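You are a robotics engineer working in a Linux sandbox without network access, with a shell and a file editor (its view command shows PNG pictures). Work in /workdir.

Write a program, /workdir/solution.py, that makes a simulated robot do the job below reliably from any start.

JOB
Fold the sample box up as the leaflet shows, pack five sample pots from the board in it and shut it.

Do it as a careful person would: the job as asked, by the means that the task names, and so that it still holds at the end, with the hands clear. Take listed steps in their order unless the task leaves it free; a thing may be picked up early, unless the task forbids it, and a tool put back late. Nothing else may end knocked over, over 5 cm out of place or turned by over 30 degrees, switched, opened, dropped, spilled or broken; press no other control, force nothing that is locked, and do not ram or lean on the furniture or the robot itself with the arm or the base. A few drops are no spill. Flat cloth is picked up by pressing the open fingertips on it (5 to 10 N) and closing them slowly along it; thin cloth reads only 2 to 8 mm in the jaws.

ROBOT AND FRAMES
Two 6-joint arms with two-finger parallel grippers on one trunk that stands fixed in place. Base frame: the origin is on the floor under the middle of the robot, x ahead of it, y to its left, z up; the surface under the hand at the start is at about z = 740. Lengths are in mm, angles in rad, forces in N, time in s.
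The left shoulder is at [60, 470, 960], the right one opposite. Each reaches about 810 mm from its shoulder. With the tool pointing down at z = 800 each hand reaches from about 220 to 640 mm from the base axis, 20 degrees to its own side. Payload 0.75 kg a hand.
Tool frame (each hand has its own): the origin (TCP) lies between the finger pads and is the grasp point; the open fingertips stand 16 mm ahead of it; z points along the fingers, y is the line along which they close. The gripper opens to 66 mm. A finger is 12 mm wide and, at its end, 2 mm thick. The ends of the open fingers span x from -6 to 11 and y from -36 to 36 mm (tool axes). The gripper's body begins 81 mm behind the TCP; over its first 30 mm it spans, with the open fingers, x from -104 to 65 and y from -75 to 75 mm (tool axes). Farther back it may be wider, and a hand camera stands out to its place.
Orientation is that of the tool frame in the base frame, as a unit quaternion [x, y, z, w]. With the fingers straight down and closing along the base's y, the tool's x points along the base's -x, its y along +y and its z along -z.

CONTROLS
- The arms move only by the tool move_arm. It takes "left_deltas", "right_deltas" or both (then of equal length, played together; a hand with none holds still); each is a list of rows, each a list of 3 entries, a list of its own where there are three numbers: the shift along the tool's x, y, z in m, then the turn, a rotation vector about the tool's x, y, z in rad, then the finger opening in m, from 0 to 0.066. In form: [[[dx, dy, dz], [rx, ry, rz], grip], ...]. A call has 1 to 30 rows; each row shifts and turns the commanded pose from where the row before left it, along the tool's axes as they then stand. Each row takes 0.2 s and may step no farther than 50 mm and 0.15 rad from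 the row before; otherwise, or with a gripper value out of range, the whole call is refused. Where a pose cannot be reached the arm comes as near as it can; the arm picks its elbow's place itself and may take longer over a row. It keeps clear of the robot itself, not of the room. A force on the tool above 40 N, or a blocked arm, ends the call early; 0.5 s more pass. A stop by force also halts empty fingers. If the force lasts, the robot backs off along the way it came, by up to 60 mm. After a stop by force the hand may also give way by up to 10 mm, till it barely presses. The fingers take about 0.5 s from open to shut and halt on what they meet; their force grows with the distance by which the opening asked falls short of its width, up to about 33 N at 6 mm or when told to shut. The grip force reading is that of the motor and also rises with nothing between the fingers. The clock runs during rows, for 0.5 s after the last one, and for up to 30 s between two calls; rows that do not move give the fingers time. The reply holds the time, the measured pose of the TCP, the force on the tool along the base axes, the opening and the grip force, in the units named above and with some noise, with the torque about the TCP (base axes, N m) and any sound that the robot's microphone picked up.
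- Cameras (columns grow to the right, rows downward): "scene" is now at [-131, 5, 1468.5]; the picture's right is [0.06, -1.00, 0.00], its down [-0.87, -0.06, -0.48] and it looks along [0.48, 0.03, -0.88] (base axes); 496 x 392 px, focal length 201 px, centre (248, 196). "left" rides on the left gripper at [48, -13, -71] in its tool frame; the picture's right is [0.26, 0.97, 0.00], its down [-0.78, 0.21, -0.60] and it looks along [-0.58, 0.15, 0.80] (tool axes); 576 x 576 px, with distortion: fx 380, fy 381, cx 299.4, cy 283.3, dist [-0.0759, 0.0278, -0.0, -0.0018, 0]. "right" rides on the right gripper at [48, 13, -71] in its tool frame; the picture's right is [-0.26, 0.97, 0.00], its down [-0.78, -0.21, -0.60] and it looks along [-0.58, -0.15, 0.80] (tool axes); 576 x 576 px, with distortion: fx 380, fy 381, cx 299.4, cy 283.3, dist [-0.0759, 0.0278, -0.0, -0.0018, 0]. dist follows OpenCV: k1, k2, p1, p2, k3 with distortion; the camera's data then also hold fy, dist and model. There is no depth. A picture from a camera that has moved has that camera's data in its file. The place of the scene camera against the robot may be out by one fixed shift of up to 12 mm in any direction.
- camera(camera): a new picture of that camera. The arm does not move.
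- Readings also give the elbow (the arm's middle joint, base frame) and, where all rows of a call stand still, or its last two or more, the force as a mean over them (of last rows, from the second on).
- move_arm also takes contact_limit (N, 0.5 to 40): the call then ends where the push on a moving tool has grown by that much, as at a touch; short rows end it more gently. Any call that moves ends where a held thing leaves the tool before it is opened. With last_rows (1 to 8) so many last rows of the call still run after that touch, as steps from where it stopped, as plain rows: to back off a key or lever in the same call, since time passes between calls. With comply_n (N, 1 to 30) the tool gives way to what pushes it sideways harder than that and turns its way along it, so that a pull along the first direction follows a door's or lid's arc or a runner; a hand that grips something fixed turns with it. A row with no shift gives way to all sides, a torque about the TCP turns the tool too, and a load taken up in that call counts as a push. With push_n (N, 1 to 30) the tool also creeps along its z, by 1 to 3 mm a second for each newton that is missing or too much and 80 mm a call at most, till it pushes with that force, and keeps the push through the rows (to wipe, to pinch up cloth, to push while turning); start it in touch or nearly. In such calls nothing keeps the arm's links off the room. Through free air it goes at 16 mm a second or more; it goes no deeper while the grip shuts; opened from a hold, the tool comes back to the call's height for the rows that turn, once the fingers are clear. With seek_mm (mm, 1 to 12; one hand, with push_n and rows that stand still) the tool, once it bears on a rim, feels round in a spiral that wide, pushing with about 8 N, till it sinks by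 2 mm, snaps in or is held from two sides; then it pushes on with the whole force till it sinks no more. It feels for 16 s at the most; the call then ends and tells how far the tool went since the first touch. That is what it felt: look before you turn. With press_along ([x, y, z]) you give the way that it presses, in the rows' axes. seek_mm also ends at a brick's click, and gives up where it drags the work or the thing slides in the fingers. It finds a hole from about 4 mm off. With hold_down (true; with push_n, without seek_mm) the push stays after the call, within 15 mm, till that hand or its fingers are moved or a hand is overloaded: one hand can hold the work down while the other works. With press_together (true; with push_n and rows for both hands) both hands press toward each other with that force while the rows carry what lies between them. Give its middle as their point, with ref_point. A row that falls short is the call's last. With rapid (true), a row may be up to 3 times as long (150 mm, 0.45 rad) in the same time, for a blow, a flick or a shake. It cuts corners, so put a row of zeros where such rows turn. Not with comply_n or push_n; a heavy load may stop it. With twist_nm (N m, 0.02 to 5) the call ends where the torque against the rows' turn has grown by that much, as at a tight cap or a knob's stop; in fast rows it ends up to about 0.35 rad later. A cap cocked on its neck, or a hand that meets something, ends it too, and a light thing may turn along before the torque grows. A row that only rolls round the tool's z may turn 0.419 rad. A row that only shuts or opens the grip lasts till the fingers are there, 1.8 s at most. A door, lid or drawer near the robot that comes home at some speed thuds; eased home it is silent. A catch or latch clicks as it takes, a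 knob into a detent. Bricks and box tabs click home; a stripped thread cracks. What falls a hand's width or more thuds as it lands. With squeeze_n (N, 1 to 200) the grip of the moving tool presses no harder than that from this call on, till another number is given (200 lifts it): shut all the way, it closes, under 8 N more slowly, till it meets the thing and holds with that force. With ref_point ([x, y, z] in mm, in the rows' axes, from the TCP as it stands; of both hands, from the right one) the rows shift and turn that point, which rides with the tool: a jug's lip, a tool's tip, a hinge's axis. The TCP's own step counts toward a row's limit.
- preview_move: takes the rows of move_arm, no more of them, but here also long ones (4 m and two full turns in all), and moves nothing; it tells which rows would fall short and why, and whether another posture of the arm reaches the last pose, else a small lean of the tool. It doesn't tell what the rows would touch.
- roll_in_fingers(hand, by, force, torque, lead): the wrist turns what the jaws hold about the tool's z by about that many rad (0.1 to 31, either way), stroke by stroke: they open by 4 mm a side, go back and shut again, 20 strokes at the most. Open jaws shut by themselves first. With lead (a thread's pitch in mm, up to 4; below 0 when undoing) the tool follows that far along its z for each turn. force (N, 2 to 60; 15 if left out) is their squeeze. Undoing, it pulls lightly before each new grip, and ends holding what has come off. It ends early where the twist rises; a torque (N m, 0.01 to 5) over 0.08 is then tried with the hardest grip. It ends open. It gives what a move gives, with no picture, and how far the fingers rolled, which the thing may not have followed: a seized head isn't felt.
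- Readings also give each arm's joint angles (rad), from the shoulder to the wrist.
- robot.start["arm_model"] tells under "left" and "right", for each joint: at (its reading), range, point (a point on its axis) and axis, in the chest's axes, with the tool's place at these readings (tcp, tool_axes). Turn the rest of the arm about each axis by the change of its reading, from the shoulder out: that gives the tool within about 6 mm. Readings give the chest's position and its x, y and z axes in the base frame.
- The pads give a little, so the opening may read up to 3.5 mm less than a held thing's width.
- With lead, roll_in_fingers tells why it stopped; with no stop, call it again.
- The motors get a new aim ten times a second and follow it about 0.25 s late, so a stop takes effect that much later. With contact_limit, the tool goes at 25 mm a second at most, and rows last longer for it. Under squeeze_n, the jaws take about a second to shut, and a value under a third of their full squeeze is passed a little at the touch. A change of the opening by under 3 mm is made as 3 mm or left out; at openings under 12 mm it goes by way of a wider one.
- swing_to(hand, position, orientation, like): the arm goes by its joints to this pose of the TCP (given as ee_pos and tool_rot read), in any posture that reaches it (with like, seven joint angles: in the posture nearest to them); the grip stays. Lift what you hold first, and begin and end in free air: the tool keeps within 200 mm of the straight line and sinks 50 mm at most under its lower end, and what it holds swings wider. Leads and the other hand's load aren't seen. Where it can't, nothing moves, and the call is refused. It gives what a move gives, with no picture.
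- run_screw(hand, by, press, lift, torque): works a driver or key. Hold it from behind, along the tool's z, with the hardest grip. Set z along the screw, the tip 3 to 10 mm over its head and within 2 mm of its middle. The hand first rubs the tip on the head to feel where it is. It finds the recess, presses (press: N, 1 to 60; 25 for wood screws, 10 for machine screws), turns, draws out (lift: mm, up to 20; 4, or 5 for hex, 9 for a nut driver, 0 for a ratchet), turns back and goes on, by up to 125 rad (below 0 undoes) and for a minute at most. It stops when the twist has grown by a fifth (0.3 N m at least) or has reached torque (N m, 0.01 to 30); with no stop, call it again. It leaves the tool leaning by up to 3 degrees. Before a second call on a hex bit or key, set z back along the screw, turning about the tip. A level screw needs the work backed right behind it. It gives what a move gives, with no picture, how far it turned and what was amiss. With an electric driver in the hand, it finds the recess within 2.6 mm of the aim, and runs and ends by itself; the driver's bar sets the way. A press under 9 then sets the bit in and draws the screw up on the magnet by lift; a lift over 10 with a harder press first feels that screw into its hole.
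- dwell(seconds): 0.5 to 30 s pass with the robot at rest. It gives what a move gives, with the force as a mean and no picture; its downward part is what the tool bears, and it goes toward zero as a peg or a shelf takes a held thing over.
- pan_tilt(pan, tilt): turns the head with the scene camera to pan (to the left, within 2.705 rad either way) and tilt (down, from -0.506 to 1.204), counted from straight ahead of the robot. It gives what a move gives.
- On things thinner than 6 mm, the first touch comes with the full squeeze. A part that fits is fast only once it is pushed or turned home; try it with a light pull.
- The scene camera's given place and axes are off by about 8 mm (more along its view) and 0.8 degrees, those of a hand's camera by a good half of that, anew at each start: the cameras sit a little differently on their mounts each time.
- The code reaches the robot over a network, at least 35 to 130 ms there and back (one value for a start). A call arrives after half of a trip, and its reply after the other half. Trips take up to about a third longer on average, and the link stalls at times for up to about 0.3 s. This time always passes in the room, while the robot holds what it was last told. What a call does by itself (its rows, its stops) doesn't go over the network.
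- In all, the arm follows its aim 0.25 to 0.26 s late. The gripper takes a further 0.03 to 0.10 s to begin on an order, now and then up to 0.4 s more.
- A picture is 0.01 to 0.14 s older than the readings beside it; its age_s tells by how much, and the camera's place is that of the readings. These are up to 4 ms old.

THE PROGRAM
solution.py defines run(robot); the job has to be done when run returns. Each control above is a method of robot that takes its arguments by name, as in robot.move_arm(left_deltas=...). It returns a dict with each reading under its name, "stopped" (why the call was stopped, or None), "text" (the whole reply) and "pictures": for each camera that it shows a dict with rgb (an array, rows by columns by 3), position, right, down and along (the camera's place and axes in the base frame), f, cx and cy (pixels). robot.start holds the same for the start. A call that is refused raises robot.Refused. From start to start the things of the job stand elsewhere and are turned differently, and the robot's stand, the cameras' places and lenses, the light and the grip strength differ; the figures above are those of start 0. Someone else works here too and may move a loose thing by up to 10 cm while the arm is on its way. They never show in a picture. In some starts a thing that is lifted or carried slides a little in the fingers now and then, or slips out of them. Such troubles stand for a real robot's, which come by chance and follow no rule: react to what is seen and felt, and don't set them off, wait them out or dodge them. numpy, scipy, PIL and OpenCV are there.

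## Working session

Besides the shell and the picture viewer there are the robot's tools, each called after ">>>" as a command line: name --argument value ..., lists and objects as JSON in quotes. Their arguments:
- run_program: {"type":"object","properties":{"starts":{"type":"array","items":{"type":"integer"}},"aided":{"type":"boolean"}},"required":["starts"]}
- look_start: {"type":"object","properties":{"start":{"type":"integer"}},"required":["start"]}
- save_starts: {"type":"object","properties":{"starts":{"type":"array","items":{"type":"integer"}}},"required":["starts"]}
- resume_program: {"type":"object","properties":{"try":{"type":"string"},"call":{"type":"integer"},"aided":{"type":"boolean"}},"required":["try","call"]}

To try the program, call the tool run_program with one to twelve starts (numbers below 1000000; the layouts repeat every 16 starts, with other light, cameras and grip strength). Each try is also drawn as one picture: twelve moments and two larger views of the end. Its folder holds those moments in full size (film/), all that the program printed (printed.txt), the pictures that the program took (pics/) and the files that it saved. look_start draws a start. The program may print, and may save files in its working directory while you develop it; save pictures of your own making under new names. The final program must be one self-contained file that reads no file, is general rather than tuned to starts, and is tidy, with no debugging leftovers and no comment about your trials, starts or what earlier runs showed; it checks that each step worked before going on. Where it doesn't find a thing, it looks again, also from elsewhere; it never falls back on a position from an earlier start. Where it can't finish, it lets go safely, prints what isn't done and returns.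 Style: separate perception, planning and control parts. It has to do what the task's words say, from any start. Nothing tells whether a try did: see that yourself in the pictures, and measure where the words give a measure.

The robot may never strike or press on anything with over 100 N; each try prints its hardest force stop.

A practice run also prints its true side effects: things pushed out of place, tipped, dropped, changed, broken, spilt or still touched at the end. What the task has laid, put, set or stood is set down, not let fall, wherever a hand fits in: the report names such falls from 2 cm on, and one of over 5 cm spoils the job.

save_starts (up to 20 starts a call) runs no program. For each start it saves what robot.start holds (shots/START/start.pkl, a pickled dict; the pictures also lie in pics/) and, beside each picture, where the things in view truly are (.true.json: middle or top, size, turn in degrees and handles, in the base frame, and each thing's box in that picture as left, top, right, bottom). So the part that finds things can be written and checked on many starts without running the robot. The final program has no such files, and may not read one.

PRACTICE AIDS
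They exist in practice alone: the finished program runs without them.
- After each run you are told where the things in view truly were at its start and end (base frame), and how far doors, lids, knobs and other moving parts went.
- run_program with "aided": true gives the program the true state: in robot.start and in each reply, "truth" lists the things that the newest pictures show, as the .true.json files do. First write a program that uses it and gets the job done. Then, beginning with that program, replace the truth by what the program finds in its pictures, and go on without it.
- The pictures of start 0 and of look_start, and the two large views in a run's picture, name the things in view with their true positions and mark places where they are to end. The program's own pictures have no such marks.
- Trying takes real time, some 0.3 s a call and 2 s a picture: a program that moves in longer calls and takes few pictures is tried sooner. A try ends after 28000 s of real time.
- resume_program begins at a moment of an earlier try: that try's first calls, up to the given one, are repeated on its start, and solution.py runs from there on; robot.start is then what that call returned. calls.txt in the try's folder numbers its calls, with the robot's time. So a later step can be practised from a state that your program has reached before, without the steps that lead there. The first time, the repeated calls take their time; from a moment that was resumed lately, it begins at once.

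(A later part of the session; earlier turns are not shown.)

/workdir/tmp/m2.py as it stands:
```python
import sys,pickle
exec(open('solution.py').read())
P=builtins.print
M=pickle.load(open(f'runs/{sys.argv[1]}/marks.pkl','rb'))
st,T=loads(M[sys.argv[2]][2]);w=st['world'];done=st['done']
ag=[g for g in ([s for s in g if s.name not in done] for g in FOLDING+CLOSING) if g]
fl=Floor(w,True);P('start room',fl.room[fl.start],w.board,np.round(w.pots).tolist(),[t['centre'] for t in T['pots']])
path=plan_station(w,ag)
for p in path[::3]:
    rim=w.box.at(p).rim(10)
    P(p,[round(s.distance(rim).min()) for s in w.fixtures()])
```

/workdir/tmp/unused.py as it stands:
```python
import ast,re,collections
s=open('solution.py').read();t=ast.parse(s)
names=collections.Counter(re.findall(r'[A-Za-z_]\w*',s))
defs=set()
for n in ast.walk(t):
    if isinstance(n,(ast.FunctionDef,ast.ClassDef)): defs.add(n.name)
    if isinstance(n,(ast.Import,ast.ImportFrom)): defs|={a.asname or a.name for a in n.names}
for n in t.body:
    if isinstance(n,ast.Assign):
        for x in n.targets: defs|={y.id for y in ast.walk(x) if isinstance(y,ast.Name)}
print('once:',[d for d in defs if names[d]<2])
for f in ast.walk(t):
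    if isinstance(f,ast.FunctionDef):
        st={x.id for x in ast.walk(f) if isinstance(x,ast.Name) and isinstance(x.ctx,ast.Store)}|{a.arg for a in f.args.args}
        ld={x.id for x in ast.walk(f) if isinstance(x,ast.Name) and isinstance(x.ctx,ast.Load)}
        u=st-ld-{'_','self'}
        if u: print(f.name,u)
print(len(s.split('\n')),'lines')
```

```bash
cd /workdir && ls && wc -l src/* && cat mk.sh final.py && ls runs | tail -20 && nproc
```

```text
cam.py
dev
ed.py
edgeres.py
errfit.py
errfit2.py
final.py
fing.py
fing2.py
flatfit.py
geo_truth.py
ident.py
ident2.py
ident3.py
ident4.py
kin0.py
lay.py
mk.sh
mm.py
mont.py
mosaic.py
o.sh
pics
rect.py
runs
servo.py
shape.py
shots
solution.py
src
start0
tmp
   520 src/a_base.py
   535 src/b_vision.py
  1037 src/c_plan.py
   173 src/d_control.py
   673 src/e_job.py
  2938 total
#!/bin/bash
cd /workdir; cat src/a_base.py src/b_vision.py src/c_plan.py src/d_control.py src/e_job.py dev/h.py "$@" > solution.py; python -c "exec(open('solution.py').read())"
import re
s=''.join(open(f'src/{n}.py').read() for n in ('a_base','b_vision','c_plan','d_control','e_job'))
s='\n'.join(l for l in s.split('\n') if not re.match(r'\s*(self\.(note|mark|mark_before)\(|pinched = )',l))
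open('solution.py','w').write(s)
compile(s,'solution.py','exec')
print(len(s.split('\n')),'lines; long:',sum(len(l)>132 for l in s.split('\n')))
137_start198
137_start199
137_start200
137_start201
137_start202
138_start195
139_start202
140_start195
141_start203
141_start204
141_start205
141_start206
141_start207
141_start208
141_start209
141_start210
141_start211
141_start212
141_start213
141_start214
2
```

```bash
cd /workdir && cat src/e_job.py
```

```text
# ======================================================================================================================
# The job: looking after the world
# ======================================================================================================================

WELL_SEEN, SEEN, CLEAR_LEAD, FEW_EDGES, MOVED = 0.6, 0.45, 0.25, 60, 15.0


class Astray(Trouble):
    """A thing is not where it was; nothing has been touched."""


class NoPot(Astray):
    """There is no pot where one was seen."""


class Bench:
    """Keeps the picture of the world up to date, and moves the hands about in it."""

    def __init__(self, robot):
        self.rig, self.world, self.false_alarm = Rig(robot), None, False

    def travel(self, hand, joints, grip, laden=False):
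        rig = self.rig
        route = plan_travel(hand, rig.joints(hand), joints, max(grip, rig.gap(hand)), self.world,
                            rig.balls(OTHER[hand]), laden)
        if not rig.follow_joints(hand, route, grip, carrying=laden):
            raise Trouble(f'the {hand} arm was stopped on its way: {rig.reading["stopped"]}')

    def park(self, hand):
        if np.abs(self.rig.joints(hand) - park_joints(hand))[:3].max() > 0.1:
            self.travel(hand, park_joints(hand), self.rig.servo[hand].grip)

    def reach(self, hand, stroke, laden=False):
        """Travels to where a stroke begins."""
        joints = solve_arm(hand, stroke.tcp[0] - self.rig.calibration[hand].shift, stroke.rot[0])
        self.travel(hand, joints, stroke.grip[0], laden)
        self.rig.regain_step(hand)

    def withdraw(self, hand):
        """Wherever a hand is at work, it opens a little and draws back along its fingers."""
        rig = self.rig
        now, gap = rig.pose(hand), rig.gap(hand)
        if now.tip[0, 2] < TABLE_Z + 180 and now.rot[0, 2, 2] < 0:
            gaps = np.minimum(gap + np.array([3, 6, 10, 14, 18]), FULL_GAP)
            opened = replace(now[[0] * 5], gap=gaps, grip=gaps).shifted(vectors(0, 0, [0, 1, 2, 3, 4]))
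            away = opened + opened.onward(80 * unit(Z - now.rot[0, :, 2]), 12)
            rig.follow(hand, away[:max(1, np.argmin(np.r_[rig.within_reach(hand, away), False]))])
        rig.regain_step(hand)

    def view(self, hand, points, distance, taken=()):
        rig = self.rig
        joints = plan_view(hand, rig.calibration[hand].seat, points, distance, self.world, rig.balls(OTHER[hand]),
                           rig.joints(hand), taken)
        if joints is None:
            raise Trouble(f'the {hand} camera cannot be brought over the place')
        self.travel(hand, joints, FULL_GAP)
        return rig.picture(hand)

    def survey(self):
        """Finds all things, and calibrates arms and cameras on the flat blank, which must lie still meanwhile."""
        rig = self.rig
        for hand in HANDS:
            rig.regain_step(hand)
            rig.follow_joints(hand, park_joints(hand)[None], FULL_GAP)
        for pan in (None, None, 0.25, -0.2, 0.0):
            if pan is not None:
                rig.call('pan_tilt', pan=pan, tilt=1.05)
            rig.forget_calibration()
            scene = rig.picture('scene')
            blank = find_blank(scene)
            self.world = blank and find_world(scene, blank.box)
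            if self.world and self.calibrate_on(blank, scene):
                scene = rig.picture('scene')
                box, share = fit_box(scene, blank.box, ())
                self.note('survey', share, apart(box, blank.box))
                self.world = find_world(scene, blank.box)
                if self.world and share > SEEN and apart(box, blank.box) < 5:
                    return
        raise Trouble('the blank and the board are not to be found')

    def calibrate_on(self, blank, scene):
        views = [scene]
        for hand in HANDS:
            taken = []
            for distance in (330, 260, 260, 300):
                view = self.view(hand, blank.box.rim(50), distance, taken)
                if not taken:
                    find_mount(view)
                taken.append(view)
                if match_view(view, blank, self.world.fixtures()) > WELL_SEEN:
                    views.append(view)
                    calibrate(views, blank)
            self.park(hand)
            self.note('views', len(views))
            if sum(view.camera == hand for view in views) < 3:
                return False
        return True

    def sight(self, view, box, reach=0, sweep=0, in_doubt=(), held=()):
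        screens = [*self.world.screens(), *held]
        return find_box(view, box, screens, reach, sweep, in_doubt) if reach else fit_box(view, box, screens)

    def look(self, in_doubt=(), guesses=({},)):
        """Finds the box anew, and the angles of the panels in doubt, or else which guess at its angles is the best.

        Gives the last view and the box as seen in it."""
        def seek(view, reach, sweep):
            found = [self.sight(view, self.world.box.bent(angles), reach, sweep, in_doubt) for angles in guesses]
            return *max(found, key=lambda entry: entry[1]), np.array([share for _, share in found])

        hand = min(HANDS, key=lambda hand: np.linalg.norm(SHOULDER[hand] - self.world.box.frame.origin))
        taken, sights, votes, guesses = [], [], 0, POSTURES if self.world.box.rocked else guesses
        self.park(OTHER[hand])
        while len(sights) < (3 if in_doubt or np.diff(np.sort(np.r_[0, votes]))[-1] < CLEAR_LEAD else 1):
            missed = len(taken) - len(sights)
            if missed > 3:
                raise Trouble('the box is not to be seen as it should be')
            if missed % 2 and not sights:
                self.park(hand)
                box, share, _ = seek(self.rig.picture('scene'), 130 * (missed + 1) / 2, 60 * missed)
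                self.world = self.world.at(box.place) if share > SEEN else self.world
            taken.append(self.view(hand, self.world.box.rim(50), 350, taken))
            box, share, shares = seek(taken[-1], 54, 24)
            if share > WELL_SEEN - 0.04 * missed:
                sights.append((taken[-1], box))
                self.world, votes = self.world.at(box.place), votes + shares
        angles = find_angles(sights, self.world.screens(), in_doubt)
        self.world = self.world.bent({**guesses[np.argmax(votes)], **angles})
        return sights[-1]

    def pots_in_box(self, view):
        frame = self.world.box.frame
        feet = find_pots(view, frame.origin[:2], (100, 100), CARD)
        return [frame.into(foot)[:2] for foot in feet if self.world.in_box(foot)]

    def loose_pots(self, view, middle, reach):
        """The pots outside the box that the view shows near a place, but for those that the box itself would hide."""
        feet = [self.world.foot(x, y) for x, y, _ in find_pots(view, middle, reach, CARD * 2, 0.5)
                if self.world.may_stand(x, y)]
        eye, panels = view.frame().origin, self.world.box.solids().values()
        return [foot for foot in feet if not any(panel.hides(eye, foot + POT_HEIGHT * Z) for panel in panels)]

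    def watch_board(self):
        """Finds the loose pots and their board anew, if the scene shows that they have moved."""
        for hand in HANDS:
            self.park(hand)
        scene, known = self.rig.picture('scene'), self.world.pots
        pots = self.loose_pots(scene, *SEARCHED)[:len(known)]
        if known and len(pots) == len(known) and cdist(pots, known).min(1).max() > MOVED / 2:
            self.world.board = refind_board(scene, self.world.board)
            self.world.pots = [self.world.foot(x, y) for x, y, _ in pots]
            self.note('BOARD', self.world.board, cdist(pots, known).min(1))

    def take_stock(self, false_pots=()):
        """Finds the pots anew: in the box, then in the scene, then with the hands' cameras from all over the table."""
        def add(view, middle, reach):
            for foot in self.loose_pots(view, middle, reach):
                new = all(np.linalg.norm(foot - other) > POT_RADIUS for other in [*self.world.pots, *false_pots])
                if new and len(self.world.pots) + len(self.world.packed) < POT_COUNT:
                    self.world.pots.append(foot)

        packed = self.pots_in_box(self.look()[0])
        self.world = replace(self.world, pots=[], packed=packed)
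        for hand in HANDS:
            self.park(hand)
        scene = self.rig.picture('scene')
        self.world.board = refind_board(scene, self.world.board)
        add(scene, *SEARCHED)
        for x, y in [self.world.board[:2], self.world.box.place[:2], *grid((330, 560), (-200, 50, 300, 520))]:
            if len(self.world.pots) + len(self.world.packed) >= POT_COUNT:
                break
            hand = 'left' if y > 0 else 'right'
            self.park(OTHER[hand])
            add(self.view(hand, vectors(*(grid((-90, 90), (-90, 90)) + (x, y)).T, TABLE_Z), 350), (x, y), (190, 190))
        self.note('stock', len(self.world.pots), len(self.world.packed))


# ======================================================================================================================
# The job: the steps
# ======================================================================================================================

SETTING_TIME, LID_BLOCKED, HARD_PUSH, HELD_UP = 6.0, 7.5, 18.0, 8.0
ONE_CARD, FLAT_CARD, DOUBLE_WALL, JAMMED, POT_HELD = (1.0, 6.0), (1.0, 3.5), (6.5, 17.0), 22.0, (32.0, 46.0)
LOST_EDGE = {'flap': 4.8, 'back': 6.3, 'front': 7.5}


class Hands(Bench):
    """Does single steps as they were planned, and feels whether they work."""

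    def placed(self, plan):
        frame = self.world.box.frame @ plan.way.frame
        return {name: stroke.placed(frame) for name, stroke in plan.way.strokes.items()}

    def confirm(self, hand, held=()):
        """From where the hand is, and past what it holds, sees that the box is still there, and just where.

        Once a better look has shown an alarm to be false, a poor view does not stop the same step again."""
        view = self.rig.picture(hand)
        if len(Sighting(view, BoxShape(self.world.box), [*self.world.screens(), *held]).visible()) < FEW_EDGES:
            return
        box, share = self.sight(view, self.world.box, held=held)
        if share < WELL_SEEN:
            sought = self.sight(view, self.world.box, 40, 16, held=held)
            box, share = max((box, share), sought, key=lambda found: found[1])
        if share >= SEEN and apart(box, self.world.box) < 2 * MOVED:
            self.world = self.world.at(box.place)
        elif not self.false_alarm:
            raise Astray('the box is not where it was')

    def begin(self, plan, first='descend'):
        """Brings the hands to their work, and gives the strokes for where the box is then seen to be."""
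        rig, other = self.rig, OTHER[plan.hand]
        self.park(other)
        self.reach(plan.hand, self.placed(plan)[first])
        if plan.hold:
            self.reach(other, plan.hold.shifted(70 * Z))
        self.confirm(plan.hand)
        if plan.hold:
            rig.move(other, plan.hold.shifted(70 * Z).onward(-58 * Z, 20))
            rig.press(other, plan.hold, 20)
        return self.placed(plan)

    def let_go(self, plan):
        if plan.hold:
            self.rig.move(OTHER[plan.hand], plan.hold + plan.hold.onward(70 * Z, 15))
            self.park(OTHER[plan.hand])

    def expect(self, hand, least, most, complaint):
        self.note(complaint[:14], self.rig.gap(hand))
        if not least <= self.rig.gap(hand) <= most:
            raise Trouble(complaint)

    def level(self, plan, strokes):
        """Seats one fingertip after the other; gives the strokes, turned by as much as the hand was out of level."""
        rig, hand = self.rig, plan.hand
        axis, levelled, bias = (self.world.box.frame @ plan.way.frame).rot[:, 1], strokes, 0.0
        rig.move(hand, strokes['descend'])
        for _ in range(3):
            rig.press(hand, levelled['outer seat'], SEAT_PUSH)
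            before, bias = bias, -rig.touch(hand, levelled['inner seat']) / SEAT_LEVER
            self.note('seat', np.degrees(bias))
            levelled = {name: stroke.turned(from_rotvec(bias * axis)) for name, stroke in strokes.items()}
            if abs(np.degrees(bias - before)) < SEAT_ROCK / 2:
                return levelled
        raise Trouble('the fingers do not come to stand level')

    def pump(self, plan, pinch, rock, ease):
        """Rocks from where the fingers have come to stand; tells by how much they have closed meanwhile."""
        rig, hand, crease = self.rig, plan.hand, self.world.box.frame @ plan.way.frame
        rig.move(hand, pinch, squeeze_n=8)
        gap, inward = rig.gap(hand), crease.rot[:, 0]
        wider = np.clip(gap - pinch.gap[-1], -8, 8)
        slid = inward * ((rig.locate(hand, pinch.widened(wider)) - pinch.tip[-1]) @ inward)
        rig.move(hand, rock.widened(wider).shifted(slid).pushing(rock.force + firming(hand, crease)), squeeze_n=10)
        rig.wait(1.5)
        closed = gap - rig.gap(hand)
        self.note('rock', wider, rig.gap(hand) - gap, crease.into(SHOULDER[hand])[0].round(), rig.force(hand)[2])
        rig.move(hand, ease.widened(wider).shifted(slid))
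        return closed

    def prise(self, plan, strokes, angle, slack):
        """Lifts a flap off the table, from the angle that it has. A lift is done again if the edge seems to slip."""
        lifts = sum(name.startswith('pinch') for name in strokes)
        for number in range(np.searchsorted([*FLAP_LIFTS[1:], FLAP_LIFTS[-1] + 14], angle + 3), lifts):
            for _ in range(1 if number else 3):
                if self.pump(plan, *(strokes[f'{name} {number}'] for name in ('pinch', 'rock', 'ease'))) < slack:
                    break

    def fold_flap(self, plan, step):
        rig, hand = self.rig, plan.hand
        strokes = self.level(plan, self.begin(plan))
        self.prise(plan, strokes, self.world.box.angles[step.panels[0]], LOST_EDGE['flap'])
        rig.move(hand, strokes['fork'])
        rig.move(hand, strokes['shut'], squeeze_n=25)
        self.expect(hand, *ONE_CARD, 'the flap is not between the fingers')
        rig.move(hand, strokes['fold'])
        rig.wait(SETTING_TIME)
        self.expect(hand, *ONE_CARD, 'the flap has left the fingers')
        rig.move(hand, strokes['return'])
        if 'crease' in strokes:
            rig.move(hand, strokes['part'])
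            rig.press(hand, strokes['anchor'], 18)
            rig.move(hand, strokes['crease'], squeeze_n=25)
            rig.wait(SETTING_TIME)
            self.note('peak')
        rig.move(hand, strokes['leave'])

    def fold_ear(self, plan, step):
        rig, hand = self.rig, plan.hand
        strokes = self.begin(plan)
        angle = self.world.box.angles[step.panels[0]]
        first = int(np.searchsorted([end - 25 for *_, end in EAR_SWEEPS[:-1]], angle))
        for sweep in range(first, len(EAR_SWEEPS)):
            if sweep == first:
< truncated lines 297-348 >
...rokes['regrip'])
            if shears > 2 and rig.clicks > clicks:
                break
        rig.move(hand, strokes['leave'])
        if rig.clicks == clicks:
            raise Trouble('the tabs have not clicked')

    def fold_back(self, plan, step):
        rig, hand = self.rig, plan.hand
        strokes = self.begin(plan)
        if 'lift' in strokes:
            levelled = self.level(plan, strokes)
            self.prise(plan, levelled, self.world.box.angles['lid flap'], LOST_EDGE['back'])
            self.note('prised')
            rig.move(hand, levelled['lift'])
            self.note('lifted')
        else:
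            rig.move(hand, strokes['descend'])
        self.bend(hand, strokes)
        self.let_go(plan)

    def fold_rock(self, plan, step):
        strokes = self.begin(plan)
        self.rig.move(plan.hand, strokes['descend'])
        self.note('entered')
        self.bend(plan.hand, strokes)

    def bend(self, hand, strokes):
        rig = self.rig
        rig.move(hand, strokes['hold'], squeeze_n=25)
        self.expect(hand, *FLAT_CARD, 'the flap is not flat between the fingers')
        rig.move(hand, strokes['rise'])
        rig.wait(SETTING_TIME)
        self.expect(hand, *ONE_CARD, 'the flap has left the fingers')
        rig.move(hand, strokes['sink'])
        self.note('sunk')
        rig.move(hand, strokes['leave'])
        self.note('left')

    def fold_lid(self, plan, step):
        rig, back, front = self.rig, plan.hand, plan.partner.hand
        tucking = self.begin(plan.partner)
        self.reach(back, self.placed(plan)['descend'])
        if not lid_creased(self.world.box):
            self.confirm(back)
        sweeping = self.placed(plan)
        rig.move(front, tucking['descend'])
        rig.move(back, sweeping['descend'] + sweeping['sweep'])
        self.note('swept')
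        rig.move(front, tucking['around'] + tucking['take'])
        tucked = any(self.tuck(plan, sweeping, tucking, farther) for farther in (0, 5, 8))
        if tucked:
            rig.wait(SETTING_TIME)
            rig.move(front, tucking['leave'])
            rig.move(back, sweeping['hold'][::-1])
        rig.move(back, sweeping['leave'])
        rig.wait(SETTING_TIME)
        if not tucked:
            raise Trouble('the flap does not go in behind the front wall')

    def tuck(self, plan, sweeping, tucking, farther):
        """Pushes the flap in and the lid down; goes back, and says so, if the flap is felt to land on the wall.

        The hand behind keeps the lid down while the one in front comes out of the box."""
        rig, back, front = self.rig, plan.hand, plan.partner.hand
        rig.move(front, (tucking['push'] + tucking['tuck']).shifted(farther * self.world.box.frame.rot[:, 1]))
        self.note('tuck', rig.force(front) @ self.world.box.frame.rot)
        if rig.force(front)[2] < LID_BLOCKED:
            rig.move(back, sweeping['hold'])
            self.note('held', rig.force(back) @ self.world.box.frame.rot)
            rig.move(front, tucking['slip'] + tucking['press'])
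            self.note('press', rig.force(front) @ self.world.box.frame.rot)
            if rig.force(front)[2] < 1.5 * LID_BLOCKED:
                return True
            rig.move(back, sweeping['hold'][::-1])
        rig.move(front, tucking['slip'][-1] + tucking['take'][[-1] * 4])
        return False

    def slide(self, plan, places):
        """Takes hold of the box and moves it through these places."""
        rig, hand = self.rig, plan.hand
        strokes = self.begin(plan)
        home = self.world.box.frame.inverse()
        rig.move(hand, strokes['descend'])
        if plan.way.touching:
            rig.move(hand, strokes['hold'], squeeze_n=25)
            self.expect(hand, *ONE_CARD, 'the wall is not between the fingers')
            held = strokes['hold'][-1].shifted(2 * Z)
        else:
            rig.press(hand, strokes['hold'], 12)
            held = strokes['hold']
        path = [held.placed(on_table(place) @ home) for place in places[1:]]
        path = sum(path[1:], path[0])
        if not plan.way.touching:
            path = path.pushing(6 * unit(np.diff(path.tip, axis=0, prepend=held.tip)) - 12 * Z)
        self.world = self.world.at(places[len(places) // 2])
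        rig.move(hand, path)
        self.world = self.world.at(places[-1])
        rig.move(hand, self.placed(plan)['leave'])

    def spot_pot(self, hand, foot):
        """Where the pot truly stands that is expected at this foot, or None."""
        seen = find_pots(self.rig.picture(hand), foot[:2], (24, 24), foot[2] - TABLE_Z)
        return seen[0] if seen else None

    def lower(self, hand, pose, height, **options):
        """Comes straight down to a pose from this height, slowly at the end; tells whether the hand got there."""
        way = pose.shifted(height * Z).onward((10 - height) * Z, 18) + pose.shifted(10 * Z).onward(-10 * Z, 3.5)
        arrived = self.rig.follow(hand, way, **options)
        self.note('lowered', self.rig.locate(hand, pose) - pose.tip[-1], self.rig.force(hand)[2])
        return arrived and self.rig.locate(hand, pose)[2] < pose.tip[-1, 2] + HELD_UP

    def pick(self, plan):
        """Looks for the pot from above and again from close by, and takes it; gives the place where it stood."""
        rig, hand = self.rig, plan.hand
        self.park(OTHER[hand])
        self.reach(hand, plan.pick.shifted(plan.start + HOVER * Z))
        foot = self.spot_pot(hand, plan.start)
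        if foot is None:
            raise NoPot('a pot is not where it was')
        self.note('pot', foot - plan.start)
        pick = plan.pick.shifted(foot)
        rig.move(hand, pick.shifted(HOVER * Z).onward((NEAR - HOVER) * Z, 20))
        again = self.spot_pot(hand, foot)
        self.note('again', *([] if again is None else [again - foot]))
        if again is None or np.linalg.norm(again - foot) > MOVED / 2:
            raise Astray('a pot has moved')
        if not self.lower(hand, pick, NEAR):
            raise Trouble('the fingers have come down on something')
        self.world = self.world.without(plan.start)
        rig.move(hand, pick.shut()[[0] * 5], squeeze_n=15)
        self.expect(hand, *POT_HELD, 'the pot is not between the fingers')
        return foot

    def release(self, hand, pose):
        self.rig.move(hand, pose[[0] * 3] + pose.onward(HOVER * Z, 20))

    def put_back(self, hand, home):
        self.rig.wait(1)
        if self.rig.gap(hand) > POT_HELD[0]:
            self.reach(hand, home.shut().shifted(HOVER * Z), laden=True)
            self.lower(hand, home.shut().shifted(-2 * Z), HOVER, carrying=True)
            self.release(hand, home)

    def carry(self, plan):
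        """A pot that cannot be taken to its goal is put back."""
        rig, hand, box, held = self.rig, plan.hand, self.world.box, plan.place.shut()
        home, goal = plan.pick.shifted(self.pick(plan)), plan.goal
        try:
            rig.move(hand, home.shut().onward(HOVER * Z, 16), carrying=True)
            self.reach(hand, held.shifted(goal + HOVER * Z), laden=True)
            if self.world.in_box(goal):
                self.confirm(hand, [pot_solid(goal + HOVER * Z, 4)])
                goal = self.world.box.frame.out(box.frame.into(goal))
            self.expect(hand, *POT_HELD, 'the pot has slipped')
            if not self.lower(hand, held.shifted(goal - 2 * Z), HOVER, carrying=True):
                rig.move(hand, held.shifted(goal + HOVER * Z))
                raise Trouble('the pot has come down on something')
        except Trouble:
            self.put_back(hand, home)
            raise
        self.release(hand, plan.place.shifted(goal))
        foot = self.spot_pot(hand, goal)
        if foot is None:
            raise Trouble('the pot does not stand where it was put')
        self.note('stands', foot - goal)
        if self.world.in_box(foot):
            self.world.packed.append(self.world.box.frame.into(foot)[:2])
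        else:
            self.world.pots.append(foot)


# ======================================================================================================================
# The job: order, checks and second tries
# ======================================================================================================================

MOST_TROUBLES = 25


class Job(Hands):
    def __init__(self, robot):
        super().__init__(robot)
        self.done, self.spent, self.snags, self.troubles = set(), [], [], 0

    def work(self):
        self.survey()
        self.fold(FOLDING, PACKING + CLOSING)
        self.pack()
        self.fold(CLOSING)

    def left_undone(self):
        return [step.name for step in sum(FOLDING + PACKING + CLOSING, []) if step.name not in self.done]

    def agenda(self, groups):
        left = [[step for step in group if step.name not in self.done] for group in groups]
        return [group for group in left if group]

    def fold(self, groups, later=()):
        """Works through groups of steps; those of one group may come in any order.

        A lid that seems shut after some trouble is pressed home once more."""
        while self.agenda(groups):
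            plan = step = None
            try:
                self.done -= {needed.name for due in self.agenda(groups)[0] for needed in due.needs
                              if not needed.holds(self.world.box)}
                plan, step = self.next_step(self.agenda([*groups, *later]))
                before = self.world.box
                self.mark_before(plan, step)
                getattr(self, 'fold_' + step.method(before))(plan, step)
                self.check(step)
            except Trouble as trouble:
                if plan is None or isinstance(trouble, Astray):
                    self.recover(trouble)
                    continue
                self.spent.append(plan.way)
                self.recover(trouble, step.doubts(), step.guesses())
                if not step.holds(self.world.box) or (step.kind == 'lid' and not step.holds(before)):
                    continue
            self.done.add(step.name)
            self.mark(step.name)

    def check(self, step):
        """Sees that the panels have stayed where the step has taken them. A lid that is shut hides the pots."""
        before, self.world, self.false_alarm = self.world.box, self.world.bent(step.result), False
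        view, seen = self.look(guesses=({},) if step.kind == 'lid' else step.guesses())
        if step.kind == 'back':
            self.world = self.world.bent({'back wall': seen.angles['back wall']})
        if step.kind == 'lid':
            seen = seen.bent({'lid': 0.0} if len(self.pots_in_box(view)) > 1
                             else find_angles([(view, seen)], (), {'lid': 112}))
        self.note('seen', *[seen.angles[name] for name in step.panels])
        if not step.holds(seen) or apart(seen, before) > 2 * MOVED:
            raise Trouble(f'the {step.name} may not have stayed')

    def pack(self):
        """Packs the pots, where the lid is to be shut if the box can be taken there, and counts them."""
        false_pots, placed = [], False
        while 'pots' not in self.done:
            plan = None
            try:
                self.take_stock(false_pots)
                if len(self.world.packed) >= POT_COUNT:
                    self.done.add('pots')
                elif not placed:
                    placed = True
                    self.move_box(PACKING + CLOSING)
                self.mark('before pots')
                while len(self.world.packed) < POT_COUNT:
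                    plan = plan_packing(self.world)
                    if plan is None:
                        false_pots, placed = [], False
                        raise Trouble('no pot is in sight and in reach')
                    self.carry(plan)
                    self.false_alarm = False
            except Trouble as trouble:
                if isinstance(trouble, NoPot):
                    false_pots = false_pots[-1:] + [plan.start]
                self.recover(trouble)
        self.mark('pots')

    def recover(self, trouble, in_doubt=(), guesses=({},)):
        """Takes the hands away and finds the box anew; gives up when there has been too much trouble."""
        while True:
            self.note('TROUBLE', str(trouble))
            self.troubles += 1
            if self.troubles > MOST_TROUBLES:
                raise trouble
            try:
                for hand in HANDS:
                    self.withdraw(hand)
                before = self.world.box
                self.look(in_doubt, guesses)
                self.false_alarm = isinstance(trouble, Astray) and apart(before, self.world.box) < MOVED / 2
                self.note('found', *[self.world.box.angles[name] for name in [*in_doubt, *guesses[0]]])
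                return
            except Trouble as more:
                trouble = more

    def fresh_plan(self, ways):
        """A way that has failed is taken again only if no other will do."""
        fresh = [way for way in ways if way not in self.spent]
        return choose(fresh or ways, self.world, AMPLE - 5) or choose(ways, self.world)

    def next_step(self, agenda):
        """A plan for one of the steps that are due, after moving the box if that makes room for it."""
        for least in (GOOD_ROOM, -np.inf):
            plans = [(self.fresh_plan(step.ways(self.world.box)), step) for step in agenda[0]
                     if least < 0 or not step.traps(self.world)]
            plans = [(plan, step) for plan, step in plans if plan and plan.merit >= least]
            if plans:
                return max(plans, key=lambda entry: entry[0].merit)
            self.move_box(agenda)
        raise Trouble(f'the {agenda[0][0].name} cannot be reached')

    def move_box(self, agenda):
        self.watch_board()
        path = plan_station(self.world, agenda, self.snags)
        self.note('station', *([] if path is None else [path[-1]]))
        while path is not None and len(path) > 1:
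            plan, part = plan_slide(self.world, path, self.spent)
            if not plan:
                return
            self.spent.append(plan.way)
            self.slide(plan, part)
            self.spent.pop()
            self.look()
            if apart(self.world.box, self.world.box.at(part[-1])) > 3 * MOVED:
                self.snags.append(part[np.argmin(place_gaps(part, self.world.box.place)):][:4][-1])
                raise Trouble('the box has not followed the hand')
            path = path[len(part) - 1:]

    def stand_clear(self):
        for move, hand in itertools.product((self.withdraw, self.park), HANDS) if self.world else ():
            with contextlib.suppress(Trouble):
                move(hand)


def run(robot):
    job = Job(robot)
    try:
        job.work()
    except Trouble as trouble:
        print(f'Giving up: {trouble}. Not done: {", ".join(job.left_undone())}.')
    finally:
        job.stand_clear()
```

```bash
cd /workdir && cat tmp/p5.py && sed -n 295,350p src/e_job.py && cp -r src tmp/src_r142 && python final.py && python tmp/unused.py; awk 'length>120' solution.py | wc -l
```

```text
exec(open('tmp/p1.py').read().split("if __name__")[0])
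import builtins
MOST_TROUBLES=4
class Mock(Job):
    def __init__(s,w,rng):
        s.world,s.rng,s.false_alarm,s.out=w,rng,False,[];s.done,s.spent,s.snags,s.troubles=set(),[],[],0
    def jig(s,a,turn=0.4): s.world=s.world.at(s.world.box.place+s.rng.uniform(-a,a,3)*[1,1,turn])
    def note(s,tag,*v):
        if tag=='TROUBLE': s.out.append('!'+v[0][:40])
    def mark(s,n): pass
    def mark_before(s,p,st): s.out.append(f"{''.join(x[0] for x in st.name.split()).upper()}{p.hand[0]}{p.merit:.0f}")
    def watch_board(s): pass
    def withdraw(s,h): pass
    def take_stock(s,f=()): s.jig(0.5)
    def look(s,*a,**k): s.jig(0.7)
    def slide(s,plan,places):
        s.world=s.world.at(places[-1]);s.jig(4 if plan.way.touching else 10,0.4 if plan.way.touching else 0.15);b=s.world.box;s.out.append(f">{plan.hand[0]}({b.x:.0f},{b.y:.0f},{wrap(b.yaw):.0f})")
    def check(s,step):
        s.world=s.world.bent(step.result);s.jig({'ear':14,'rock':8,'flap':5}.get(step.kind,3))
    def carry(s,p):
        s.world=s.world.without(p.start)
        if s.world.in_box(p.goal): s.world.packed.append(s.world.box.frame.into(p.goal)[:2])
        else: s.world.pots.append(p.goal)
        s.out.append(f"{'p' if s.world.in_box(p.goal) else 'r'}{p.hand[0]}{p.merit:.0f}")
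        if len(s.out)>90: raise KeyboardInterrupt
for k in ('flap','ear','wall','front','back','rock','lid'): setattr(Mock,'fold_'+k,lambda s,p,st:None)
def simulate(s,seed):
    rng=np.random.default_rng(seed*100+s);w=world(s);tag='';t0=time.time()
    if seed%3==2:
        for _ in range(200):
            ang=rng.uniform(0,6.3);d=rng.uniform(20,60)*np.array([np.cos(ang),np.sin(ang),0])
            v=replace(w,board=w.board+d,pots=[p+d for p in w.pots])
            if board_solid(v.board).distance(v.box.rim(10)).min()>12 and v.board[0]>300 and all(p[0]>230 for p in v.pots): w=v;tag=f'board+{d[:2].round()}';break
    w=replace(w,leaflet=w.leaflet+rng.uniform(-12,12,3)*[1,1,0.3])
    j=Mock(w,rng);j.jig(2);res='OK'
    try: j.fold(FOLDING,PACKING+CLOSING);j.pack();j.fold(CLOSING)
    except (Trouble,KeyboardInterrupt) as t: res='FAIL';pickle.dump(dumps((j.world,j.done)),open(f'tmp/stuck_{s}_{seed}.pkl','wb'))
    builtins.print(res,s,seed,tag,' '.join(j.out),f'{time.time()-t0:.0f}s',flush=True)
if __name__=='__main__':
  for seed in eval(sys.argv[2]):
    for s in eval(sys.argv[1]): simulate(s,seed)
        for sweep in range(first, len(EAR_SWEEPS)):
            if sweep == first:
                rig.move(hand, strokes[f'anchor {sweep}'][[0] * 3].shifted(vectors(0, 0, [75, 45, 15])))
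            rig.press(hand, strokes[f'anchor {sweep}'], 16)
            rig.move(hand, strokes[f'sweep {sweep}'], squeeze_n=20)
            rig.wait(SETTING_TIME / (len(EAR_SWEEPS) - sweep))
            self.expect(hand, -np.inf, JAMMED, 'the ear is jammed')
            back, excess = strokes[f'return {sweep}'], np.clip(rig.force(hand)[2] - HARD_PUSH, 0, 10)
            self.note('excess', rig.force(hand)[2])
            rig.move(hand, back.pushing(back.force + excess * Z))

    def fold_wall(self, plan, step):
        rig, hand = self.rig, plan.hand
        strokes = self.begin(plan)
        rig.move(hand, strokes['descend'] + strokes['hold'], squeeze_n=25)
        self.expect(hand, *ONE_CARD, 'the wall is not between the fingers')
        rig.move(hand, strokes['leave'])

    def fold_front(self, plan, step):
        """Goes on from where the three panels of the front wall stand."""
        rig, hand = self.rig, plan.hand
        wall, top, inner = (self.world.box.angles[name] for name in FRONT[:3])
        flat = wall < 25 and top == 0
        strokes = self.begin(plan, 'descend' if flat else 'enter')
        if flat:
            strokes = self.level(plan, strokes)
            self.prise(plan, strokes, inner, LOST_EDGE['front'])
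            rig.move(hand, strokes['stand bent' if inner > 15 else 'stand'])
            rig.wait(SETTING_TIME / 2)
            self.note('stood')
        rig.move(hand, strokes['sink' if flat else 'enter'])
        if top == 0:
            rig.move(hand, strokes['clamp'], squeeze_n=200)
            self.expect(hand, *ONE_CARD, 'the inner wall is not between the fingers')
            rig.move(hand, strokes['twist'])
            rig.wait(SETTING_TIME)
            self.expect(hand, ONE_CARD[0], DOUBLE_WALL[0], 'the inner wall has left the fingers')
            self.world = self.world.bent({'wall top': rest_angle(90)})
            rig.move(hand, strokes['part'])
        self.roll_over(hand, strokes)
        self.let_go(plan)

    def roll_over(self, hand, strokes):
        """Takes the inner wall down over the ears, and works it lower till its tabs click."""
        rig, clicks = self.rig, self.rig.clicks
        rig.move(hand, strokes['rear'] + strokes['roll'], squeeze_n=200)
        self.note('rolled')
        rig.move(hand, strokes['squeeze'])
        self.expect(hand, *DOUBLE_WALL, 'the inner wall has not come down')
        self.world = self.world.bent({'wall top': 80.0})
        for shears in range(1, 7):
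            rig.move(hand, strokes['shear'])
            self.note('sheared', rig.gap(hand))
            rig.move(hand, strokes['regrip'])
            if shears > 2 and rig.clicks > clicks:
                break
2906 lines; long: 0
once: ['fold_lid', 'fold_back', 'fold_flap', 'fold_front', 'fold_rock', 'fold_wall', 'fold_ear', '__matmul__']
frames {'view'}
edges {'view'}
frames {'view'}
frames {'view'}
orders_for {'order'}
fold_wall {'step'}
fold_front {'step'}
fold_back {'step'}
fold_rock {'step'}
fold_lid {'step'}
2906 lines
0
```

```bash
cd /workdir && cat dev/h.py dev/full.py dev/m2.py
```

```text
# ---- development harness ----
import pickle,glob,io,time,os,traceback
np.set_printoptions(precision=1,suppress=True,linewidth=220)
G=globals()
import builtins,sys
OUT=[]
def print(*a,**k):
    OUT.append(' '.join(map(str,a)))
    if LOUD: builtins.print(*a,**k)
LOUD=False
def fail():
    t=traceback.format_exc(limit=-3);OUT.append(t);builtins.print(' | '.join(l.strip() for l in t.split('\n') if l.strip().startswith(('File','<','T','V','I','K','A','N')))[-400:])
class Pk(pickle.Pickler):
    def persistent_id(s,o):
        if isinstance(o,type) and G.get(o.__name__) is o and o.__module__==Trouble.__module__: return o.__name__
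        if isinstance(o,Spy): return 'ROBOT'
class Up(pickle.Unpickler):
    robot=None
    def persistent_load(s,n): return s.robot if n=='ROBOT' else G[n]
def dumps(o): f=io.BytesIO();Pk(f).dump(o);return f.getvalue()
def loads(b,robot=None): u=Up(io.BytesIO(b));u.robot=robot;return u.load()
def ab(k): return ''.join(w[0] for w in k.split()).upper() if k!='lid' else 'LID'
class Spy:
    def __init__(s,robot):
        s.r,s.Refused,s.start,s.truth,s.n=robot,robot.Refused,robot.start,{},0;s.log=[];s.take(robot.start)
    def take(s,r):
        pots=[t for t in r.get('truth') or [] if t['name']=='sample pot' and 'centre' in t]
        if pots: s.truth['pots']=pots
        for t in r.get('truth') or []: s.truth[t['name'].replace('sample box ','')]=t
        s.time=r.get('time',getattr(s,'time',0));s.last=r
    def __getattr__(s,k):
        f=getattr(s.r,k)
        def g(**kw):
            r=f(**kw);s.n+=1;s.take(r)
            s.log.append(f"{s.n} {k} "+' '.join(f"{h[0]} {np.round(r[h+'_ee_pos'],1)} F{np.round(r[h+'_ft_force'])} g{r[h+'_finger_gap']}" for h in HANDS if h+'_deltas' in kw)+f" {len(kw.get('left_deltas',kw.get('right_deltas',[])))}")
            if r.get('stopped') and 'left the tool' not in r['stopped']: print('\n'.join('      '+l for l in s.log[-3:]))
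            if r.get('stopped'): print('   STOP',s.n,k,r['stopped'][:90])
            snd=[l for l in r.get('text','').split('\n') if re.search('click|sound|hear|thud|crack|microph',l)]
            if snd: print('   SOUND',s.n,snd,[k for k in r if re.search('sound|hear|mic',k)])
            if 'short' in r.get('text',''): print('   SHORT',s.n,[l for l in r['text'].split('\n') if 'short' in l][0][:160])
            return r
        return g
    def box(s):
        t=s.truth['sample box'];A={n:s.truth.get(n,{}).get('now',0.) for n in PANELS};tip=np.degrees(np.arcsin(np.clip((t['centre'][2]-741.5)/74,0,1)));tip*=tip>2.5 and A['back wall']>10
        A['base']=tip;A['back wall']-=tip;back=74*(1-cosd(tip));return Box(t['centre'][0]+back*sind(t['yaw']),t['centre'][1]-back*cosd(t['yaw']),t['yaw'],A)
LAST={}
def show(b,z=None):
    ch={k:a for k,a in b.angles.items() if abs(a-LAST.get(k,0))>1.5};LAST.update(ch)
    return f"{b.x:.0f},{b.y:.0f},{b.yaw:.0f} "+(f'^{z-741:.0f} ' if z and z>743 else '')+' '.join(f'{ab(k)}:{a:.0f}' for k,a in ch.items())
class Dev(Job):
    snags=[];cheat=False;quiet=False;film=();false_alarm=False
    def __init__(s,robot,prev=None):
        s.spy=Spy(robot);s.marks={};s.looks=[];s.stage=None;s.extra={}
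        if not robot.start.get('time',1)>0: Job.__init__(s,s.spy)
        else:
            for f in sorted(glob.glob('/workdir/runs/*/marks.pkl'))[::-1]:
                s.marks=pickle.load(open(f,'rb'))
                if any(abs(v[0]-robot.start['time'])<.35 for v in s.marks.values()): print(f);break
            else: raise Trouble('no mark')
            s.stage=min(list(s.marks)[::-1],key=lambda k:abs(s.marks[k][0]-robot.start['time']));t,s.spy.n,b=s.marks[s.stage]
            print('resume',s.stage,t,robot.start['time']);st,T=loads(b,s.spy);s.__dict__.update(st);s.world.box.angles={'base':0.,**s.world.box.angles};s.spy.truth={**T,**s.spy.truth}
            s.marks={k:v for k,v in s.marks.items() if v[0]<=t}
    def state(s): return {k:v for k,v in s.__dict__.items() if k not in('spy','marks','looks','stage')}
    def mark(s,name):
        while name in s.marks: name+="'"
        r=s.rig.reading;s.rig.reading={k:v for k,v in r.items() if k!='pictures'}
        s.marks[name]=(s.spy.time,s.spy.n,dumps((s.state(),s.spy.truth)));s.rig.reading=r
        print(f'== {name} call {s.spy.n} t {s.spy.time:.0f}',show(s.spy.box()) if 'sample box' in s.spy.truth else '')
    def do(s,name,f,*a):
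        if name in s.marks: return
        f(*a);s.mark(name)
    def note(s,tag,*v):
        if not s.quiet: print('  ',tag,*[x if isinstance(x,str) else np.round(x,1) for x in v],'|',show(s.spy.box()) if 'sample box' in s.spy.truth else '')
    def tip(s,tag,hand,side=0):
        F=s.spy.box().frame;p=s.rig.pose(hand,side);s.note(f'{tag} {hand[0]}',F.into(p.tip[0]),s.rig.force(hand)@F.rot,s.rig.gap(hand))
    def trace(s,tag,hand,stroke,parts=1,**kw):
        for rows in np.array_split(np.arange(len(stroke)),parts):
            part=stroke[rows];s.rig.move(hand,part,**kw);F=s.world.box.frame
            s.note(tag,F.into(part.tip[-1]).round(),'err',(s.rig.locate(hand,part)-part.tip[-1])@F.rot,'F',(s.rig.force(hand)@F.rot).round(),s.rig.gap(hand))
            if s.film: s.spy.camera(camera=hand);print('      ',' '.join(f'{ab(k)} {s.spy.box().frame.into(s.spy.truth[k]["centre"]).round()}' for k in s.film))
    def sight(s,view,box,reach=0,sweep=0,in_doubt=(),held=()):
        aided='sample box' in s.spy.truth
        if view is not getattr(Dev,'lastview',None): Dev.lastview=view;s.looks.append(dumps(dict(n=s.spy.n,world=s.world,reach=reach,in_doubt=in_doubt,truth=s.spy.box() if aided else None,views=[packview(view)])))
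        b,share=Job.sight(s,view,box,reach,sweep,in_doubt,held)
        if aided:
            t=s.spy.box();d=b.place-t.place;d[2]=wrap(d[2])
            print('   fit',s.spy.n,view.camera[0],reach,f'{share:.2f}',d,' '.join(f'{ab(k)}:{a-t.angles[k]:+.0f}' for k,a in b.angles.items() if abs(a-t.angles[k])>6))
        else: print('   fit',s.spy.n,view.camera[0],reach,f'{share:.2f}',b.place)
        return b,share
    def mark_before(s,plan,step):
        print('  plan',step.name,plan.hand,round(plan.merit),plan.way.cost);s.mark('before '+step.name)
    def carry(s,plan):
        print('  carry',plan.hand,plan.start.round(),plan.goal.round(),round(plan.merit),'lean',np.degrees(np.arccos(-plan.pick.rot[0,2,2])).round())
        Job.carry(s,plan);s.mark('pot')
    def work(s):
        if s.world is None: s.survey();s.mark('survey')
        s.fold(FOLDING,PACKING+CLOSING)
        if 'pots' not in s.done: s.pack()
        s.fold(CLOSING)
    def save(s):
        open('out.txt','w').write('\n'.join(OUT)+'\n');open('log.txt','w').write('\n'.join(s.spy.log));pickle.dump(s.marks,open('marks.pkl','wb'));pickle.dump(s.looks,open('looks.pkl','wb'))
def packview(v):
    d=dict(v.__dict__);d['tones']=cv2.imencode('.jpg',np.clip(np.exp(v.tones)-10,0,255).round().astype(np.uint8),[1,97,cv2.IMWRITE_JPEG_SAMPLING_FACTOR,cv2.IMWRITE_JPEG_SAMPLING_FACTOR_444])[1];d['blind']=np.packbits(v.blind);return d
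def unpackview(d):
    v=View.__new__(View);v.__dict__.update(d);v.tones=np.log(cv2.imdecode(d['tones'],1).astype(np.float32)+10);v.blind=np.unpackbits(d['blind'])[:v.tones[...,0].size].reshape(v.tones.shape[:2])>0;return v
MOST_TROUBLES=12
def run(robot):
    j=Dev(robot);t=time.time()
    try: j.work();j.stand_clear()
    except Exception: fail()
    finally:
        builtins.print(len(j.done),'done',j.troubles,'troubles',j.left_undone()[:1],f'{time.time()-t:.0f}s');j.save()
MOST_TROUBLES=3
class D2(Dev):
    once=True
    def prise(s,plan,strokes,angle,slack):
        if D2.once and slack==LOST_EDGE['back']: D2.once=False;return Dev.prise(s,plan,strokes,angle,4.0)
        return Dev.prise(s,plan,strokes,angle,slack)
def run(robot):
    j=D2(robot);t=time.time()
    try:
        if 'ear' in j.stage: j.fold(FOLDING[:3],FOLDING[3:])
        else: j.fold(FOLDING[:6],FOLDING[6:])
    except Exception: fail()
    finally:
        builtins.print('\n'.join(l[:130] for l in OUT if '  fit' not in l)[-2500:],f'{time.time()-t:.0f}s');j.save()
```

```bash
cd /workdir && (OMP_NUM_THREADS=1 OPENBLAS_NUM_THREADS=1 nohup nice -n 15 python tmp/p5.py "range(16)" "[3,4,5,6,7,8]" > tmp/p5_a.txt 2>&1 &) ; sleep 1
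```

```text
(no output)
```

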